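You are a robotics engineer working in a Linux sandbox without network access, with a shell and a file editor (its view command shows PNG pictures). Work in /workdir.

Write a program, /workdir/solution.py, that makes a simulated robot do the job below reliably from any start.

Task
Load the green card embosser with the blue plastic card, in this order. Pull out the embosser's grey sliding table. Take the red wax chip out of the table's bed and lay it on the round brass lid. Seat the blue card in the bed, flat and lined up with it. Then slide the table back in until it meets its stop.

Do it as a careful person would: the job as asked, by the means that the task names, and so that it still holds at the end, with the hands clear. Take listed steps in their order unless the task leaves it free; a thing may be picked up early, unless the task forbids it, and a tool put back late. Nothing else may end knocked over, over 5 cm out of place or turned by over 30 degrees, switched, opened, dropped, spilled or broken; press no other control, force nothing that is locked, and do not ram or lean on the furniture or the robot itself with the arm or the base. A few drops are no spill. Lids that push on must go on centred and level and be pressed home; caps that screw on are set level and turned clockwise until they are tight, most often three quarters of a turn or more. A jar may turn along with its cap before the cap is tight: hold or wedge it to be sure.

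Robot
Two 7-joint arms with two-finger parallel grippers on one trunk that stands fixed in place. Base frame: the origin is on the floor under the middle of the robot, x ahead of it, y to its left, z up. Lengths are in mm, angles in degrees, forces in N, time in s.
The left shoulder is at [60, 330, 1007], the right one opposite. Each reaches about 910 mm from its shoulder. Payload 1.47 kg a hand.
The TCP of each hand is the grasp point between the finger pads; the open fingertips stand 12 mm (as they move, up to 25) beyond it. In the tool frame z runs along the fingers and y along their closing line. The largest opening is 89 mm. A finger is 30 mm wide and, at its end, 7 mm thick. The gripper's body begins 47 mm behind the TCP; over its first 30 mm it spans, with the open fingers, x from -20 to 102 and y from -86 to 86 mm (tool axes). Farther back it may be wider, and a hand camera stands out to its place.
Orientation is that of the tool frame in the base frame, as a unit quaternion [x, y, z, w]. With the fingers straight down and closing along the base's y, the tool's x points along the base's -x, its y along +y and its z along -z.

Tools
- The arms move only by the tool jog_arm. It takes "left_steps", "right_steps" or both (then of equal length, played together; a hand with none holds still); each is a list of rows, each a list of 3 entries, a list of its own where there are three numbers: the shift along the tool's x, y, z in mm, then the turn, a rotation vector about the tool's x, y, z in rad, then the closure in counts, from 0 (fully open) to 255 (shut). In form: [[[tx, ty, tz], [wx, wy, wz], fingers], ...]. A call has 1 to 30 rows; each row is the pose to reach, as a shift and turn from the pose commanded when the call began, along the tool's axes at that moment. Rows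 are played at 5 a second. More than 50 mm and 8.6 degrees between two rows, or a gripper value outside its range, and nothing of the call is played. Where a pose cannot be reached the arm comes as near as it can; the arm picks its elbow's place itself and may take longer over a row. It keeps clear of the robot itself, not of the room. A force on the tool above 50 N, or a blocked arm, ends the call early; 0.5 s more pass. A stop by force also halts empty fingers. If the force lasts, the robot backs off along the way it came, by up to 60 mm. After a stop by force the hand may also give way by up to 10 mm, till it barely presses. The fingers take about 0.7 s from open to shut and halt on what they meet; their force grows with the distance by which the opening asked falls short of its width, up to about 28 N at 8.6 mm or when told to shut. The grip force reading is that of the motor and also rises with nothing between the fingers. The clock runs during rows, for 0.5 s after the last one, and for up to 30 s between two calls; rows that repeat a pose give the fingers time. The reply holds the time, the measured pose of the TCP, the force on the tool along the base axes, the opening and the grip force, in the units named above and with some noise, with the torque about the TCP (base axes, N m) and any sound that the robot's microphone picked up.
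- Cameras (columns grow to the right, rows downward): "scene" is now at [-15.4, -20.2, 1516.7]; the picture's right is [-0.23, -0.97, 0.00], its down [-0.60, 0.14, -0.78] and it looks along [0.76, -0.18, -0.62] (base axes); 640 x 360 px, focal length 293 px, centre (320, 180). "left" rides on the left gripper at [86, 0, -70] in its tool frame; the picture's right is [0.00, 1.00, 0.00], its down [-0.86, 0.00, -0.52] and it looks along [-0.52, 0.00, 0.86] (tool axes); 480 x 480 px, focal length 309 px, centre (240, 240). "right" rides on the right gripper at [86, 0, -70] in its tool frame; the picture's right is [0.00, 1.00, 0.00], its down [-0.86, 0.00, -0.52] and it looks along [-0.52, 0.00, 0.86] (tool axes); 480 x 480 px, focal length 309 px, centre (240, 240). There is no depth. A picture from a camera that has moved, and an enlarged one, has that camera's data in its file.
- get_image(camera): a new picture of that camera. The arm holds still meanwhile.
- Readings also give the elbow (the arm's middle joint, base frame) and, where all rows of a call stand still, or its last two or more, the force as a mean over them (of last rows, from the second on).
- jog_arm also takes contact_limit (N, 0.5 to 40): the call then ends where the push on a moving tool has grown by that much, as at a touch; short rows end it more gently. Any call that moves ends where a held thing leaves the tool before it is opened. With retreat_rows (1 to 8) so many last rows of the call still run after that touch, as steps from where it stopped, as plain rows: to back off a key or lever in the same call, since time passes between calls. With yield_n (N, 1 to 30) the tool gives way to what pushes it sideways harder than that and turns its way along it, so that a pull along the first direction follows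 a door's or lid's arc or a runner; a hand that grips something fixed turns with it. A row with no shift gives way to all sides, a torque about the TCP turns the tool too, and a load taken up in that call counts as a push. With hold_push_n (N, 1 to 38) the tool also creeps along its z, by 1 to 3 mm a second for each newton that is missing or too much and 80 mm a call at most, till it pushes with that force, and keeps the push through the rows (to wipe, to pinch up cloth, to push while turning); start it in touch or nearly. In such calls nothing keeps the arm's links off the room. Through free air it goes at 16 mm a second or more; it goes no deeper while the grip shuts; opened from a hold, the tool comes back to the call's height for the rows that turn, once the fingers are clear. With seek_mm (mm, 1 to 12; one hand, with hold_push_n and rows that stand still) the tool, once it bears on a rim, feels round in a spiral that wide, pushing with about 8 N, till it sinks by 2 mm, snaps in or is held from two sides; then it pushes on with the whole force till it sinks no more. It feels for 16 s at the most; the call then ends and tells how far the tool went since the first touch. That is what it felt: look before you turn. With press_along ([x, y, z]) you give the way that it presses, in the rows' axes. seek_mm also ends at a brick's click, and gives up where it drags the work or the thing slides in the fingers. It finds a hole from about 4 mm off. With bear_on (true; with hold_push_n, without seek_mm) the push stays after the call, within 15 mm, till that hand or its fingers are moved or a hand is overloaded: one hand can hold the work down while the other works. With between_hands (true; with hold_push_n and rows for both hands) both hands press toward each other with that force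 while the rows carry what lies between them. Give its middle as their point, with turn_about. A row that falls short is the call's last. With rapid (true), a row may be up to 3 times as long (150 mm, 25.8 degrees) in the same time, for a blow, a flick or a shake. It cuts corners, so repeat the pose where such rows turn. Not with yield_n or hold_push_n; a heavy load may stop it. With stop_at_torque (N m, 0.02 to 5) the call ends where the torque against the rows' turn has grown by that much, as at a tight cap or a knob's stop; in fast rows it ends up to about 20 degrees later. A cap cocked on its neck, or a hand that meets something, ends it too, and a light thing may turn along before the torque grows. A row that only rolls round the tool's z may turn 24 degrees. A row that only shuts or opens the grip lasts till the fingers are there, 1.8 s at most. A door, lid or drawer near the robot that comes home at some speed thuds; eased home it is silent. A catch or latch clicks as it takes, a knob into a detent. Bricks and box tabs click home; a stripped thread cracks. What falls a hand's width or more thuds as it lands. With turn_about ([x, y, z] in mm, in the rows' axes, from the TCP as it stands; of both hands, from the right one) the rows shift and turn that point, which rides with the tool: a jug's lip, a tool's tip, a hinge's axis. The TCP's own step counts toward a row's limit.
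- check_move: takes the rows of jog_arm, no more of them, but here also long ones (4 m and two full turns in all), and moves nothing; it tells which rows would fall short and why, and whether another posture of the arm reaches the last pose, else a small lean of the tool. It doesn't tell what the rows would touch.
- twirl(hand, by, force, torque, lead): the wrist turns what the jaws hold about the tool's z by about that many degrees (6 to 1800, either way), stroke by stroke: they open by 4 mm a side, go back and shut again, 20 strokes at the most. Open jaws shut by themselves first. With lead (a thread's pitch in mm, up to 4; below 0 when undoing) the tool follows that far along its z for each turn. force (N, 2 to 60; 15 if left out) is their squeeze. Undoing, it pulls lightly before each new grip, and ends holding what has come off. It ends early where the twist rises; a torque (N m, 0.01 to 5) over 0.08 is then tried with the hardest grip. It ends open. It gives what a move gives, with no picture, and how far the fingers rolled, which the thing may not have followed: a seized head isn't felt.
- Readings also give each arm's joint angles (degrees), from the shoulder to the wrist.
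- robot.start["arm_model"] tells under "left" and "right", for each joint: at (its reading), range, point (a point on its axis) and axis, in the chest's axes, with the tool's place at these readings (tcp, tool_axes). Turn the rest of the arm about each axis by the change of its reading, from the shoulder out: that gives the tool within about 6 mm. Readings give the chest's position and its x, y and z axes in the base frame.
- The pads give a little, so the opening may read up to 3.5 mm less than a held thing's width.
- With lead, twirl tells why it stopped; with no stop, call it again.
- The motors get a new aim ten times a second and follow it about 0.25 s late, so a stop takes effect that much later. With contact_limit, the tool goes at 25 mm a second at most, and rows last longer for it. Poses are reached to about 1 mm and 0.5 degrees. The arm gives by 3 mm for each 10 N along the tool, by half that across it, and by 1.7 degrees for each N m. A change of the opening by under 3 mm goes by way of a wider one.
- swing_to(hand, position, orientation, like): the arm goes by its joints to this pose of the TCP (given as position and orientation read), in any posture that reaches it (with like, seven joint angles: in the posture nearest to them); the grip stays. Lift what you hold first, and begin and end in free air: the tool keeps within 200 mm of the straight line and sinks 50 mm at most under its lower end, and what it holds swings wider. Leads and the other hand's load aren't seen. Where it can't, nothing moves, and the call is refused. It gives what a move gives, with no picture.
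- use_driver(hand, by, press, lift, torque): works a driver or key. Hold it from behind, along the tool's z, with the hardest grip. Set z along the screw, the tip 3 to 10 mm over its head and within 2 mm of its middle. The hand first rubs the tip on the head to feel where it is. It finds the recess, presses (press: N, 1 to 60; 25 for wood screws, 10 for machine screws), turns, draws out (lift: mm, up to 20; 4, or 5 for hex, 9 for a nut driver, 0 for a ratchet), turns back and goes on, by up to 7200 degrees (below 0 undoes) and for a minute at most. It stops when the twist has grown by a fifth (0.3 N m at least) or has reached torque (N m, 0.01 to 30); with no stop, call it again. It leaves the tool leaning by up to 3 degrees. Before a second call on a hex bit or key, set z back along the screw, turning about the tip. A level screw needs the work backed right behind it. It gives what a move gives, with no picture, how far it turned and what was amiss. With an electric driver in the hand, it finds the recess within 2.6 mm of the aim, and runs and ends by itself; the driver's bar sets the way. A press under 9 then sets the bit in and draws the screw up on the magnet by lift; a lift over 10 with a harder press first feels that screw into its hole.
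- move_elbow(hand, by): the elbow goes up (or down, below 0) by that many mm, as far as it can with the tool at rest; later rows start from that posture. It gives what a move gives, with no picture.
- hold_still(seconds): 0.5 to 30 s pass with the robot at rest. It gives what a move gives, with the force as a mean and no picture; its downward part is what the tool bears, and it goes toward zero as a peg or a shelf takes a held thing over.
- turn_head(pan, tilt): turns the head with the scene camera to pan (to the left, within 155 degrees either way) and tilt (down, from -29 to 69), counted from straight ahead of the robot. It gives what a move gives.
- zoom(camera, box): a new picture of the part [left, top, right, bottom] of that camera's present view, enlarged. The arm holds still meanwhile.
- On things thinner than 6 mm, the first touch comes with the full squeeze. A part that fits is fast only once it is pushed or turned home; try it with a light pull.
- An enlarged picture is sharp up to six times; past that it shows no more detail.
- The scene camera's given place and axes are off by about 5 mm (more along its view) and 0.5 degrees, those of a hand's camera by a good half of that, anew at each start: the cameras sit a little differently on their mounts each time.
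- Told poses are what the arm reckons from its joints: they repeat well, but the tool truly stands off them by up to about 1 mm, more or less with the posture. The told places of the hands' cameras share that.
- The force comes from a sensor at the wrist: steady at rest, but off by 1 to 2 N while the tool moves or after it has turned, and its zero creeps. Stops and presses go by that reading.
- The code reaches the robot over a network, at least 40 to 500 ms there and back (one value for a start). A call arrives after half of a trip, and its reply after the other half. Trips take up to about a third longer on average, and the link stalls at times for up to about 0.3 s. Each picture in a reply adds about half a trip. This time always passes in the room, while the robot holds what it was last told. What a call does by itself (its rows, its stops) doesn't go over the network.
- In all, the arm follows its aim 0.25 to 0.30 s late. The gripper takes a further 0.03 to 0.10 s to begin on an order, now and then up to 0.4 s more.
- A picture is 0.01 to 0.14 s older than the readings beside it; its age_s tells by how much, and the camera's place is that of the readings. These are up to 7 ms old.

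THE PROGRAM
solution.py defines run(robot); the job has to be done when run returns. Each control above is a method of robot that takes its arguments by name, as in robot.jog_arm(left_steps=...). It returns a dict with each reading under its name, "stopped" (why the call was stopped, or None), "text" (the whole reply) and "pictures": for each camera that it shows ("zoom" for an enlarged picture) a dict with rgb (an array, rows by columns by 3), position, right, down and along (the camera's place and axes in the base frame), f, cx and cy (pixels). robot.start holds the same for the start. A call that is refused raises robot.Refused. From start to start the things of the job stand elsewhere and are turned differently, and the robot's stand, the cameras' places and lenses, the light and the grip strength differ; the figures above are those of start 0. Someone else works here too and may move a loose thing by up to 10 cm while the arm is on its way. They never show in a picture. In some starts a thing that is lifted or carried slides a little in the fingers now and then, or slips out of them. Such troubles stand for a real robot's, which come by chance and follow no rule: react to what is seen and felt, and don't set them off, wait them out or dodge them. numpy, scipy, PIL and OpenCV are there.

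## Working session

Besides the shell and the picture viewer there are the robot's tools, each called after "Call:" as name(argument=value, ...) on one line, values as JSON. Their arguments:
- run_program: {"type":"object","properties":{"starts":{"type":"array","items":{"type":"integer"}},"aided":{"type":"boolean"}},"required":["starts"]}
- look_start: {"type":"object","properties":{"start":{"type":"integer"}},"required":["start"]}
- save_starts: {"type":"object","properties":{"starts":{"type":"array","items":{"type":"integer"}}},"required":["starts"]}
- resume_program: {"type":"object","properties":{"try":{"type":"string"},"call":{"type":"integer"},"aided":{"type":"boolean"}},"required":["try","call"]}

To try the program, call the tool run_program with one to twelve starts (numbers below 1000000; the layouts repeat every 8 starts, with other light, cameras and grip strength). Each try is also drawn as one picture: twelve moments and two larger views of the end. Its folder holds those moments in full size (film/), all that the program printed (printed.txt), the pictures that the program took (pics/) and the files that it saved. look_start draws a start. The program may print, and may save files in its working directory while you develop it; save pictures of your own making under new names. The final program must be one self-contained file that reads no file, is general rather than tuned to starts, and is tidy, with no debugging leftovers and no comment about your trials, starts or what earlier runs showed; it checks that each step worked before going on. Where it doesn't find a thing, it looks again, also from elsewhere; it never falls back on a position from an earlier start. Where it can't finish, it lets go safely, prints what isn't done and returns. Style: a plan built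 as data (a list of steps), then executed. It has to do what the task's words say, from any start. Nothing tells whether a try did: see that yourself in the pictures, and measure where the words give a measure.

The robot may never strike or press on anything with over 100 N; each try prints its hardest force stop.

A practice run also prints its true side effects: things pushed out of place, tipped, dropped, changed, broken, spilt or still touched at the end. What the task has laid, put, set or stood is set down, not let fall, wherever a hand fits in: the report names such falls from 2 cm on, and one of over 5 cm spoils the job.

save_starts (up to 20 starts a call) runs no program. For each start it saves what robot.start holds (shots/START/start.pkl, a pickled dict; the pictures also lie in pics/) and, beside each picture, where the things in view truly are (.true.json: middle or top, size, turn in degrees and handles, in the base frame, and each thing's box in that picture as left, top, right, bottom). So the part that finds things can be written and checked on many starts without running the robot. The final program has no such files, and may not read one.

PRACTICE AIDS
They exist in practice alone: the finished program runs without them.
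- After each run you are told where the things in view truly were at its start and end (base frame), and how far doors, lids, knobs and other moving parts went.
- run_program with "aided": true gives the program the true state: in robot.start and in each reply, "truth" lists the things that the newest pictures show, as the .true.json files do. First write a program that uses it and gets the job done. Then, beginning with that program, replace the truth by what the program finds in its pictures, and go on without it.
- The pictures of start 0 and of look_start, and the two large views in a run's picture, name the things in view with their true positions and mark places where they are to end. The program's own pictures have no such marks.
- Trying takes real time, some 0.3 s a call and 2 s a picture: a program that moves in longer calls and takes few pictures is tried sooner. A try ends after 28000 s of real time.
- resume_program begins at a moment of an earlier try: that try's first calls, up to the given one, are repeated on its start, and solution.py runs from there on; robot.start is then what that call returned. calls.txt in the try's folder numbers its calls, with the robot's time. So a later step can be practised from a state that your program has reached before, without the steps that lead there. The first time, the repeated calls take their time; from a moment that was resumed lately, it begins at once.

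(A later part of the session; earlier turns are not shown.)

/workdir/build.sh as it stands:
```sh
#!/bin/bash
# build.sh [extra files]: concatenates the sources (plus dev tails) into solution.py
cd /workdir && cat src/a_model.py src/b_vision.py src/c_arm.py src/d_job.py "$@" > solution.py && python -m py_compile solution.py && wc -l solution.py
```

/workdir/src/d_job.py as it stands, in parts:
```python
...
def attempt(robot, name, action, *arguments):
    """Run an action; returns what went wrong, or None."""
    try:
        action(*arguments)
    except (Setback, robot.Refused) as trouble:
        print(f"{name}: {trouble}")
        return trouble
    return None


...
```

Call:
run_program(starts=[14,15,16,17,18,19,20,21], aided=true)

```text
start 14: the program ran to its end; ended at 244 s after 102 calls; force stops 0; side effects: none; picture: runs/025_start14/film.png
truly, at the start (base frame, mm): card embosser table middle [765.0, 120.0, 917.0], slid to 0.0 (shut 0.0, open 95.0); dye chip middle [770.0, 120.0, 930.0], turned 0.0 degrees; brass lid middle [610.0, -30.0, 905.0], turned 0.0 degrees; prepaid gift card middle [660.0, -130.0, 924.0], turned 0.0 degrees; card embosser bed top [770.0, 120.0, 924.0], turned -90.0 degrees; blank gift card middle [620.0, 360.0, 900.0], turned -86.0 degrees; card embosser lever middle [769.0, 78.0, 1154.0], turned to -0.0 degrees (shut 0.0, open 60.0)
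truly, at the end (base frame, mm): card embosser table middle [765.0, 120.0, 917.0], slid to 0.0 (shut 0.0, open 95.0); dye chip middle [611.0, -30.0, 917.0], turned 0.0 degrees; brass lid middle [610.0, -30.0, 905.0], turned 0.0 degrees; prepaid gift card middle [770.0, 118.0, 924.0], turned -90.0 degrees; card embosser bed top [770.0, 120.0, 924.0], turned -90.0 degrees; blank gift card middle [620.0, 360.0, 900.0], turned -86.0 degrees; jar labeller crank middle [686.0, -478.0, 978.0], turned to 0.0 degrees (shut 0.0, open 360.0); jar labeller chuck middle [720.0, -350.0, 957.0], turned to 0.0 degrees (shut 0.0, open 360.0); blank gift card middle [710.0, 360.0, 900.0], turned -86.0 degrees; foil press power switch middle [716.0, 508.0, 936.0], turned to -22.0 degrees (shut -22.0, open 22.0); foil press lever middle [749.0, 598.0, 1154.0], turned to -0.0 degrees (shut 0.0, open 60.0); jar labeller wheel middle [795.0, -350.0, 1000.0], turned to -0.0 degrees (shut 0.0, open 360.0); cork stopper middle [660.0, -131.0, 912.0], turned -1.0 degrees
truly, parts that move: card embosser table slides from 0 (shut) to 95 (open) mm: 0 at the start, 0 to 95 on the way, 0 at the end; card embosser lever turns from 0 (shut) to 60 (open) degrees: -0 at the start, -0 to -0 on the way, -0 at the end; jar labeller crank turns from 0 (shut) to 360 (open) degrees: 0 at the start, 0 to 0 on the way, 0 at the end; jar labeller chuck turns from 0 (shut) to 360 (open) degrees: 0 at the start, 0 to 0 on the way, 0 at the end; jar labeller wheel turns from 0 (shut) to 360 (open) degrees: -0 at the start, -0 to -0 on the way, -0 at the end; jar labeller fork slides from 0 (shut) to 8 (open) mm: -0 at the start, -0 to -0 on the way, -0 at the end; foil press power switch turns from -22 (shut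) to 22 (open) degrees: -22 at the start, -22 to -22 on the way, -22 at the end; foil press lever turns from 0 (shut) to 60 (open) degrees: -0 at the start, -0 to -0 on the way, -0 at the end
seat the card in the bed: the card is no longer between the fingers
Done: the chip lies on the lid, the card is seated and the table is at its stop.

start 15: the program ran to its end; ended at 218 s after 103 calls; force stops 0; side effects: none; picture: runs/025_start15/film.png
truly, at the start (base frame, mm): card embosser table middle [765.0, 120.0, 917.0], slid to 0.0 (shut 0.0, open 95.0); dye chip middle [770.0, 120.0, 930.0], turned 0.0 degrees; brass lid middle [610.0, -30.0, 905.0], turned 0.0 degrees; prepaid gift card middle [660.0, -130.0, 924.0], turned 0.0 degrees; card embosser bed top [770.0, 120.0, 924.0], turned -90.0 degrees; blank gift card middle [620.0, 360.0, 900.0], turned -86.0 degrees; card embosser lever middle [769.0, 78.0, 1154.0], turned to -0.0 degrees (shut 0.0, open 60.0); card embosser ram middle [770.0, 120.0, 1003.0], slid to 0.0 (shut 0.0, open 35.0)
truly, at the end (base frame, mm): card embosser table middle [765.0, 120.0, 917.0], slid to 0.0 (shut 0.0, open 95.0); dye chip middle [609.0, -30.0, 917.0], turned 0.0 degrees; brass lid middle [610.0, -30.0, 905.0], turned 0.0 degrees; prepaid gift card middle [771.0, 120.0, 924.0], turned -90.0 degrees; card embosser bed top [770.0, 120.0, 924.0], turned -90.0 degrees; blank gift card middle [620.0, 360.0, 900.0], turned -86.0 degrees; jar labeller crank middle [686.0, -478.0, 978.0], turned to 0.0 degrees (shut 0.0, open 360.0); jar labeller chuck middle [720.0, -350.0, 957.0], turned to 0.0 degrees (shut 0.0, open 360.0); blank gift card middle [710.0, 360.0, 900.0], turned -86.0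 degrees; foil press power switch middle [716.0, 508.0, 936.0], turned to -22.0 degrees (shut -22.0, open 22.0); foil press lever middle [749.0, 598.0, 1154.0], turned to -0.0 degrees (shut 0.0, open 60.0); jar labeller wheel middle [795.0, -350.0, 1000.0], turned to -0.0 degrees (shut 0.0, open 360.0); cork stopper middle [660.0, -130.0, 912.0], turned 0.0 degrees
truly, parts that move: card embosser table slides from 0 (shut) to 95 (open) mm: 0 at the start, 0 to 95 on the way, 0 at the end; card embosser lever turns from 0 (shut) to 60 (open) degrees: -0 at the start, -0 to -0 on the way, -0 at the end; card embosser ram slides from 0 (shut) to 35 (open) mm: 0 at the start, 0 to 0 on the way, 0 at the end; foil press power switch turns from -22 (shut) to 22 (open) degrees: -22 at the start, -22 to -22 on the way, -22 at the end; jar labeller crank turns from 0 (shut) to 360 (open) degrees: 0 at the start, 0 to 0 on the way, 0 at the end; jar labeller chuck turns from 0 (shut) to 360 (open) degrees: 0 at the start, 0 to 0 on the way, 0 at the end; jar labeller wheel turns from 0 (shut) to 360 (open) degrees: -0 at the start, -0 to -0 on the way, -0 at the end; foil press lever turns from 0 (shut) to 60 (open) degrees: -0 at the start, -0 to -0 on the way, -0 at the end
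seat the card in the bed: the card is no longer between the fingers
Done: the chip lies on the lid, the card is seated and the table is at its stop.

start 16: the program ran to its end; ended at 264 s after 103 calls; force stops 0; side effects: none; picture: runs/025_start16/film.png
truly, at the start (base frame, mm): card embosser table middle [815.0, 170.0, 917.0], slid to 0.0 (shut 0.0, open 95.0); dye chip middle [820.0, 170.0, 930.0], turned 0.0 degrees; brass lid middle [660.0, 20.0, 905.0], turned 0.0 degrees; prepaid gift card middle [710.0, -80.0, 924.0], turned 0.0 degrees; card embosser bed top [820.0, 170.0, 924.0], turned -90.0 degrees
truly, at the end (base frame, mm): card embosser table middle [815.0, 170.0, 917.0], slid to -0.0 (shut 0.0, open 95.0); dye chip middle [660.0, 21.0, 917.0], turned 0.0 degrees; brass lid middle [660.0, 20.0, 905.0], turned 0.0 degrees; prepaid gift card middle [820.0, 169.0, 924.0], turned -90.0 degrees; card embosser bed top [820.0, 170.0, 924.0], turned -90.0 degrees; blank gift card middle [670.0, 410.0, 900.0], turned -86.0 degrees; jar labeller crank middle [736.0, -428.0, 978.0], turned to 0.0 degrees (shut 0.0, open 360.0); jar labeller chuck middle [770.0, -300.0, 957.0], turned to 0.0 degrees (shut 0.0, open 360.0); blank gift card middle [760.0, 410.0, 900.0], turned -86.0 degrees
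truly, parts that move: card embosser table slides from 0 (shut) to 95 (open) mm: 0 at the start, 0 to 95 on the way, -0 at the end; jar labeller crank turns from 0 (shut) to 360 (open) degrees: 0 at the start, 0 to 0 on the way, 0 at the end; jar labeller chuck turns from 0 (shut) to 360 (open) degrees: 0 at the start, 0 to 0 on the way, 0 at the end; card embosser ram slides from 0 (shut) to 35 (open) mm: 0 at the start, 0 to 0 on the way, 0 at the end; card embosser lever turns from 0 (shut) to 60 (open) degrees: -0 at the start, -0 to -0 on the way, -0 at the end; card cupboard drawer slides from 0 (shut) to 234 (open) mm: 0 at the start, 0 to 0 on the way, 0 at the end; foil press power switch turns from -22 (shut) to 22 (open) degrees: -22 at the start, -22 to -22 on the way, -22 at the end; jar labeller wheel turns from 0 (shut) to 360 (open) degrees: -0 at the start, -0 to -0 on the way, -0 at the end
seat the card in the bed: the card is no longer between the fingers
Done: the chip lies on the lid, the card is seated and the table is at its stop.

start 17: the program ran to its end; ended at 229 s after 105 calls; force stops 0; side effects: none; picture: runs/025_start17/film.png
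truly, at the start (base frame, mm): card embosser table middle [765.0, 120.0, 917.0], slid to 0.0 (shut 0.0, open 95.0); dye chip middle [770.0, 120.0, 930.0], turned 0.0 degrees; brass lid middle [610.0, -30.0, 905.0], turned 0.0 degrees; prepaid gift card middle [660.0, -130.0, 924.0], turned 0.0 degrees; card embosser bed top [770.0, 120.0, 924.0], turned -90.0 degrees; blank gift card middle [620.0, 360.0, 900.0], turned -86.0 degrees; card embosser lever middle [769.0, 78.0, 1154.0], turned to -0.0 degrees (shut 0.0, open 60.0)
truly, at the end (base frame, mm): card embosser table middle [765.0, 120.0, 917.0], slid to 0.0 (shut 0.0, open 95.0); dye chip middle [610.0, -29.0, 917.0], turned -2.0 degrees; brass lid middle [610.0, -30.0, 905.0], turned 0.0 degrees; prepaid gift card middle [770.0, 120.0, 924.0], turned -90.0 degrees; card embosser bed top [770.0, 120.0, 924.0], turned -90.0 degrees; blank gift card middle [620.0, 360.0, 900.0], turned -86.0 degrees; jar labeller crank middle [686.0, -478.0, 978.0], turned to 0.0 degrees (shut 0.0, open 360.0); jar labeller chuck middle [720.0, -350.0, 957.0], turned to 0.0 degrees (shut 0.0, open 360.0); blank gift card middle [710.0, 360.0, 900.0], turned -86.0 degrees; foil press power switch middle [716.0, 508.0, 936.0], turned to -22.0 degrees (shut -22.0, open 22.0); foil press lever middle [749.0, 598.0, 1154.0], turned to -0.0 degrees (shut 0.0, open 60.0); jar labeller wheel middle [795.0, -350.0, 1000.0], turned to -0.0 degrees (shut 0.0, open 360.0); cork stopper middle [660.0, -130.0, 912.0], turned 0.0 degrees
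truly, parts that move: card embosser table slides from 0 (shut) to 95 (open) mm: 0 at the start, 0 to 95 on the way, 0 at the end; card embosser lever turns from 0 (shut) to 60 (open) degrees: -0 at the start, -0 to -0 on the way, -0 at the end; foil press lever turns from 0 (shut) to 60 (open) degrees: -0 at the start, -0 to -0 on the way, -0 at the end; jar labeller crank turns from 0 (shut) to 360 (open) degrees: 0 at the start, 0 to 0 on the way, 0 at the end; jar labeller chuck turns from 0 (shut) to 360 (open) degrees: 0 at the start, 0 to 0 on the way, 0 at the end; jar labeller wheel turns from 0 (shut) to 360 (open) degrees: -0 at the start, -0 to -0 on the way, -0 at the end; jar labeller fork slides from 0 (shut) to 8 (open) mm: -0 at the start, -0 to -0 on the way, -0 at the end; foil press power switch turns from -22 (shut) to 22 (open) degrees: -22 at the start, -22 to -22 on the way, -22 at the end
seat the card in the bed: the card is no longer between the fingers
Done: the chip lies on the lid, the card is seated and the table is at its stop.

start 18: the program ran to its end; ended at 252 s after 112 calls; force stops 0; side effects: none; picture: runs/025_start18/film.png
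truly, at the start (base frame, mm): card embosser table middle [865.0, 20.0, 917.0], slid to 0.0 (shut 0.0, open 95.0); dye chip middle [870.0, 20.0, 930.0], turned 0.0 degrees; brass lid middle [710.0, -130.0, 905.0], turned 0.0 degrees; prepaid gift card middle [760.0, -230.0, 924.0], turned 0.0 degrees; card embosser bed top [870.0, 20.0, 924.0], turned -90.0 degrees
truly, at the end (base frame, mm): card embosser table middle [865.0, 20.0, 917.0], slid to 0.0 (shut 0.0, open 95.0); dye chip middle [712.0, -128.0, 917.0], turned 2.0 degrees; brass lid middle [710.0, -130.0, 905.0], turned 0.0 degrees; prepaid gift card middle [872.0, 20.0, 924.0], turned 90.0 degrees; card embosser bed top [870.0, 20.0, 924.0], turned -90.0 degrees; blank gift card middle [720.0, 260.0, 900.0], turned -86.0 degrees
truly, parts that move: card embosser table slides from 0 (shut) to 95 (open) mm: 0 at the start, 0 to 95 on the way, 0 at the end; card embosser ram slides from 0 (shut) to 35 (open) mm: 0 at the start, 0 to 0 on the way, 0 at the end; card embosser lever turns from 0 (shut) to 60 (open) degrees: -0 at the start, -0 to -0 on the way, -0 at the end; card cupboard drawer slides from 0 (shut) to 234 (open) mm: 0 at the start, 0 to 0 on the way, 0 at the end; foil press power switch turns from -22 (shut) to 22 (open) degrees: -22 at the start, -22 to -22 on the way, -22 at the end; jar labeller chuck turns from 0 (shut) to 360 (open) degrees: 0 at the start, 0 to 0 on the way, 0 at the end; jar labeller wheel turns from 0 (shut) to 360 (open) degrees: -0 at the start, -0 to -0 on the way, -0 at the end; jar labeller roller slides from 0 (shut) to 30 (open) mm: 0 at the start, 0 to 0 on the way, 0 at the end
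lay the chip on the lid: the chip is no longer between the fingers
Done: the chip lies on the lid, the card is seated and the table is at its stop.

start 19: the program ran to its end; ended at 231 s after 108 calls; force stops 0; side effects: none; picture: runs/025_start19/film.png
truly, at the start (base frame, mm): card embosser table middle [865.0, 20.0, 917.0], slid to 0.0 (shut 0.0, open 95.0); dye chip middle [870.0, 20.0, 930.0], turned 0.0 degrees; brass lid middle [710.0, -130.0, 905.0], turned 0.0 degrees; prepaid gift card middle [760.0, -230.0, 924.0], turned 0.0 degrees; card embosser bed top [870.0, 20.0, 924.0], turned -90.0 degrees
truly, at the end (base frame, mm): card embosser table middle [865.0, 20.0, 917.0], slid to 0.1 (shut 0.0, open 95.0); dye chip middle [711.0, -129.0, 917.0], turned -1.0 degrees; brass lid middle [710.0, -129.0, 905.0], turned 0.0 degrees; prepaid gift card middle [869.0, 22.0, 924.0], turned 89.0 degrees; card embosser bed top [870.0, 20.0, 924.0], turned -90.0 degrees; blank gift card middle [720.0, 260.0, 900.0], turned -86.0 degrees
truly, parts that move: card embosser table slides from 0 (shut) to 95 (open) mm: 0 at the start, 0 to 94.9 on the way, 0.1 at the end; card embosser ram slides from 0 (shut) to 35 (open) mm: 0 at the start, 0 to 0 on the way, 0 at the end; card embosser lever turns from 0 (shut) to 60 (open) degrees: -0 at the start, -0 to -0 on the way, -0 at the end; card cupboard drawer slides from 0 (shut) to 234 (open) mm: 0 at the start, 0 to 0 on the way, 0 at the end; foil press power switch turns from -22 (shut) to 22 (open) degrees: -22 at the start, -22 to -22 on the way, -22 at the end; jar labeller chuck turns from 0 (shut) to 360 (open) degrees: 0 at the start, 0 to 0 on the way, 0 at the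 end; jar labeller wheel turns from 0 (shut) to 360 (open) degrees: -0 at the start, -0 to -0 on the way, -0 at the end; jar labeller roller slides from 0 (shut) to 30 (open) mm: 0 at the start, 0 to 0 on the way, 0 at the end
lay the chip on the lid: the chip is no longer between the fingers
Done: the chip lies on the lid, the card is seated and the table is at its stop.

start 20: the program ran to its end; ended at 232 s after 104 calls; force stops 0; side effects: none; picture: runs/025_start20/film.png
truly, at the start (base frame, mm): card embosser table middle [765.0, 120.0, 917.0], slid to 0.0 (shut 0.0, open 95.0); dye chip middle [770.0, 120.0, 930.0], turned 0.0 degrees; brass lid middle [610.0, -30.0, 905.0], turned 0.0 degrees; prepaid gift card middle [660.0, -130.0, 924.0], turned 0.0 degrees; card embosser bed top [770.0, 120.0, 924.0], turned -90.0 degrees; cork stopper middle [660.0, -130.0, 912.0], turned 0.0 degrees; card embosser lever middle [769.0, 78.0, 1154.0], turned to -0.0 degrees (shut 0.0, open 60.0)
truly, at the end (base frame, mm): card embosser table middle [765.0, 120.0, 917.0], slid to 0.2 (shut 0.0, open 95.0); dye chip middle [611.0, -31.0, 917.0], turned -2.0 degrees; brass lid middle [610.0, -30.0, 905.0], turned 0.0 degrees; prepaid gift card middle [769.0, 121.0, 924.0], turned -90.0 degrees; card embosser bed top [770.0, 120.0, 924.0], turned -90.0 degrees; blank gift card middle [620.0, 360.0, 900.0], turned -86.0 degrees; jar labeller crank middle [686.0, -478.0, 978.0], turned to 0.0 degrees (shut 0.0, open 360.0); jar labeller chuck middle [720.0, -350.0, 957.0], turned to 0.0 degrees (shut 0.0, open 360.0); blank gift card middle [710.0, 360.0, 900.0], turned -86.0 degrees; foil press power switch middle [716.0, 508.0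, 936.0], turned to -22.0 degrees (shut -22.0, open 22.0); foil press lever middle [749.0, 598.0, 1154.0], turned to -0.0 degrees (shut 0.0, open 60.0); jar labeller wheel middle [795.0, -350.0, 1000.0], turned to -0.0 degrees (shut 0.0, open 360.0); cork stopper middle [660.0, -130.0, 912.0], turned 0.0 degrees
truly, parts that move: card embosser table slides from 0 (shut) to 95 (open) mm: 0 at the start, 0 to 95 on the way, 0.2 at the end; card embosser lever turns from 0 (shut) to 60 (open) degrees: -0 at the start, -0 to -0 on the way, -0 at the end; foil press power switch turns from -22 (shut) to 22 (open) degrees: -22 at the start, -22 to -22 on the way, -22 at the end; foil press lever turns from 0 (shut) to 60 (open) degrees: -0 at the start, -0 to -0 on the way, -0 at the end; jar labeller crank turns from 0 (shut) to 360 (open) degrees: 0 at the start, 0 to 0 on the way, 0 at the end; jar labeller chuck turns from 0 (shut) to 360 (open) degrees: 0 at the start, 0 to 0 on the way, 0 at the end; jar labeller wheel turns from 0 (shut) to 360 (open) degrees: -0 at the start, -0 to -0 on the way, -0 at the end; card embosser ram slides from 0 (shut) to 35 (open) mm: 0 at the start, 0 to 0 on the way, 0 at the end
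lay the chip on the lid: the chip is no longer between the fingers
Done: the chip lies on the lid, the card is seated and the table is at its stop.

start 21: the program ran to its end; ended at 237 s after 104 calls; force stops 0; side effects: none; picture: runs/025_start21/film.png
truly, at the start (base frame, mm): card embosser table middle [765.0, 120.0, 917.0], slid to 0.0 (shut 0.0, open 95.0); dye chip middle [770.0, 120.0, 930.0], turned 0.0 degrees; brass lid middle [610.0, -30.0, 905.0], turned 0.0 degrees; prepaid gift card middle [660.0, -130.0, 924.0], turned 0.0 degrees; card embosser bed top [770.0, 120.0, 924.0], turned -90.0 degrees; card embosser lever middle [769.0, 78.0, 1154.0], turned to -0.0 degrees (shut 0.0, open 60.0); blank gift card middle [620.0, 360.0, 900.0], turned -86.0 degrees
truly, at the end (base frame, mm): card embosser table middle [765.0, 120.0, 917.0], slid to -0.0 (shut 0.0, open 95.0); dye chip middle [610.0, -30.0, 917.0], turned 7.0 degrees; brass lid middle [610.0, -30.0, 905.0], turned 0.0 degrees; prepaid gift card middle [770.0, 120.0, 924.0], turned -90.0 degrees; card embosser bed top [770.0, 120.0, 924.0], turned -90.0 degrees; blank gift card middle [620.0, 360.0, 900.0], turned -86.0 degrees; jar labeller crank middle [686.0, -478.0, 978.0], turned to 0.0 degrees (shut 0.0, open 360.0); jar labeller chuck middle [720.0, -350.0, 957.0], turned to 0.0 degrees (shut 0.0, open 360.0); blank gift card middle [710.0, 360.0, 900.0], turned -86.0 degrees; foil press power switch middle [716.0, 508.0, 936.0], turned to -22.0 degrees (shut -22.0, open 22.0); foil press lever middle [749.0, 598.0, 1154.0], turned to -0.0 degrees (shut 0.0, open 60.0); jar labeller wheel middle [795.0, -350.0, 1000.0], turned to -0.0 degrees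 (shut 0.0, open 360.0); cork stopper middle [660.0, -130.0, 912.0], turned 0.0 degrees
truly, parts that move: card embosser table slides from 0 (shut) to 95 (open) mm: 0 at the start, 0 to 95 on the way, -0 at the end; card embosser lever turns from 0 (shut) to 60 (open) degrees: -0 at the start, -0 to -0 on the way, -0 at the end; foil press power switch turns from -22 (shut) to 22 (open) degrees: -22 at the start, -22 to -22 on the way, -22 at the end; foil press lever turns from 0 (shut) to 60 (open) degrees: -0 at the start, -0 to -0 on the way, -0 at the end; jar labeller crank turns from 0 (shut) to 360 (open) degrees: 0 at the start, 0 to 0 on the way, 0 at the end; jar labeller chuck turns from 0 (shut) to 360 (open) degrees: 0 at the start, 0 to 0 on the way, 0 at the end; jar labeller wheel turns from 0 (shut) to 360 (open) degrees: -0 at the start, -0 to -0 on the way, -0 at the end; card embosser ram slides from 0 (shut) to 35 (open) mm: 0 at the start, 0 to 0 on the way, 0 at the end
lay the chip on the lid: the chip is no longer between the fingers
Done: the chip lies on the lid, the card is seated and the table is at its stop.
```

```bash
cd /workdir && python - <<'E'
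p='src/d_job.py'; s=open(p).read()
a='''    """Run an action; returns what went wrong, or None."""
    try:
        action(*arguments)
    except (Setback, robot.Refused) as trouble:'''
b='''    """Run an action; returns what went wrong (a setback, a refused call, a fit without a solution), or None."""
    try:
        action(*arguments)
    except (Setback, robot.Refused, ValueError) as trouble:'''
assert s.count(a)==1; open(p,'w').write(s.replace(a,b))
E
./build.sh && grep -nE "open\(|pickle|truth|TRUTH|DEV|log\(" solution.py; awk 'length>120{print FILENAME": "FNR}' solution.py; tail -c 300 solution.py | cat -A | tail -5; md5sum solution.py
```

```text
1472 solution.py
574:    plan = cv2.GaussianBlur(np.log(cv2.remap(view.rgb, pixels, None, cv2.INTER_LINEAR) + 10), (0, 0), 0.8)
            break$
    if step is None:$
        print("Done: the chip lies on the lid, the card is seated and the table is at its stop.")$
    else:$
        print("Not done: " + "; ".join(left.name for left in PLAN[PLAN.index(step):]))$
954d84a78043f3f294f455b2e8bacce3  solution.py
```

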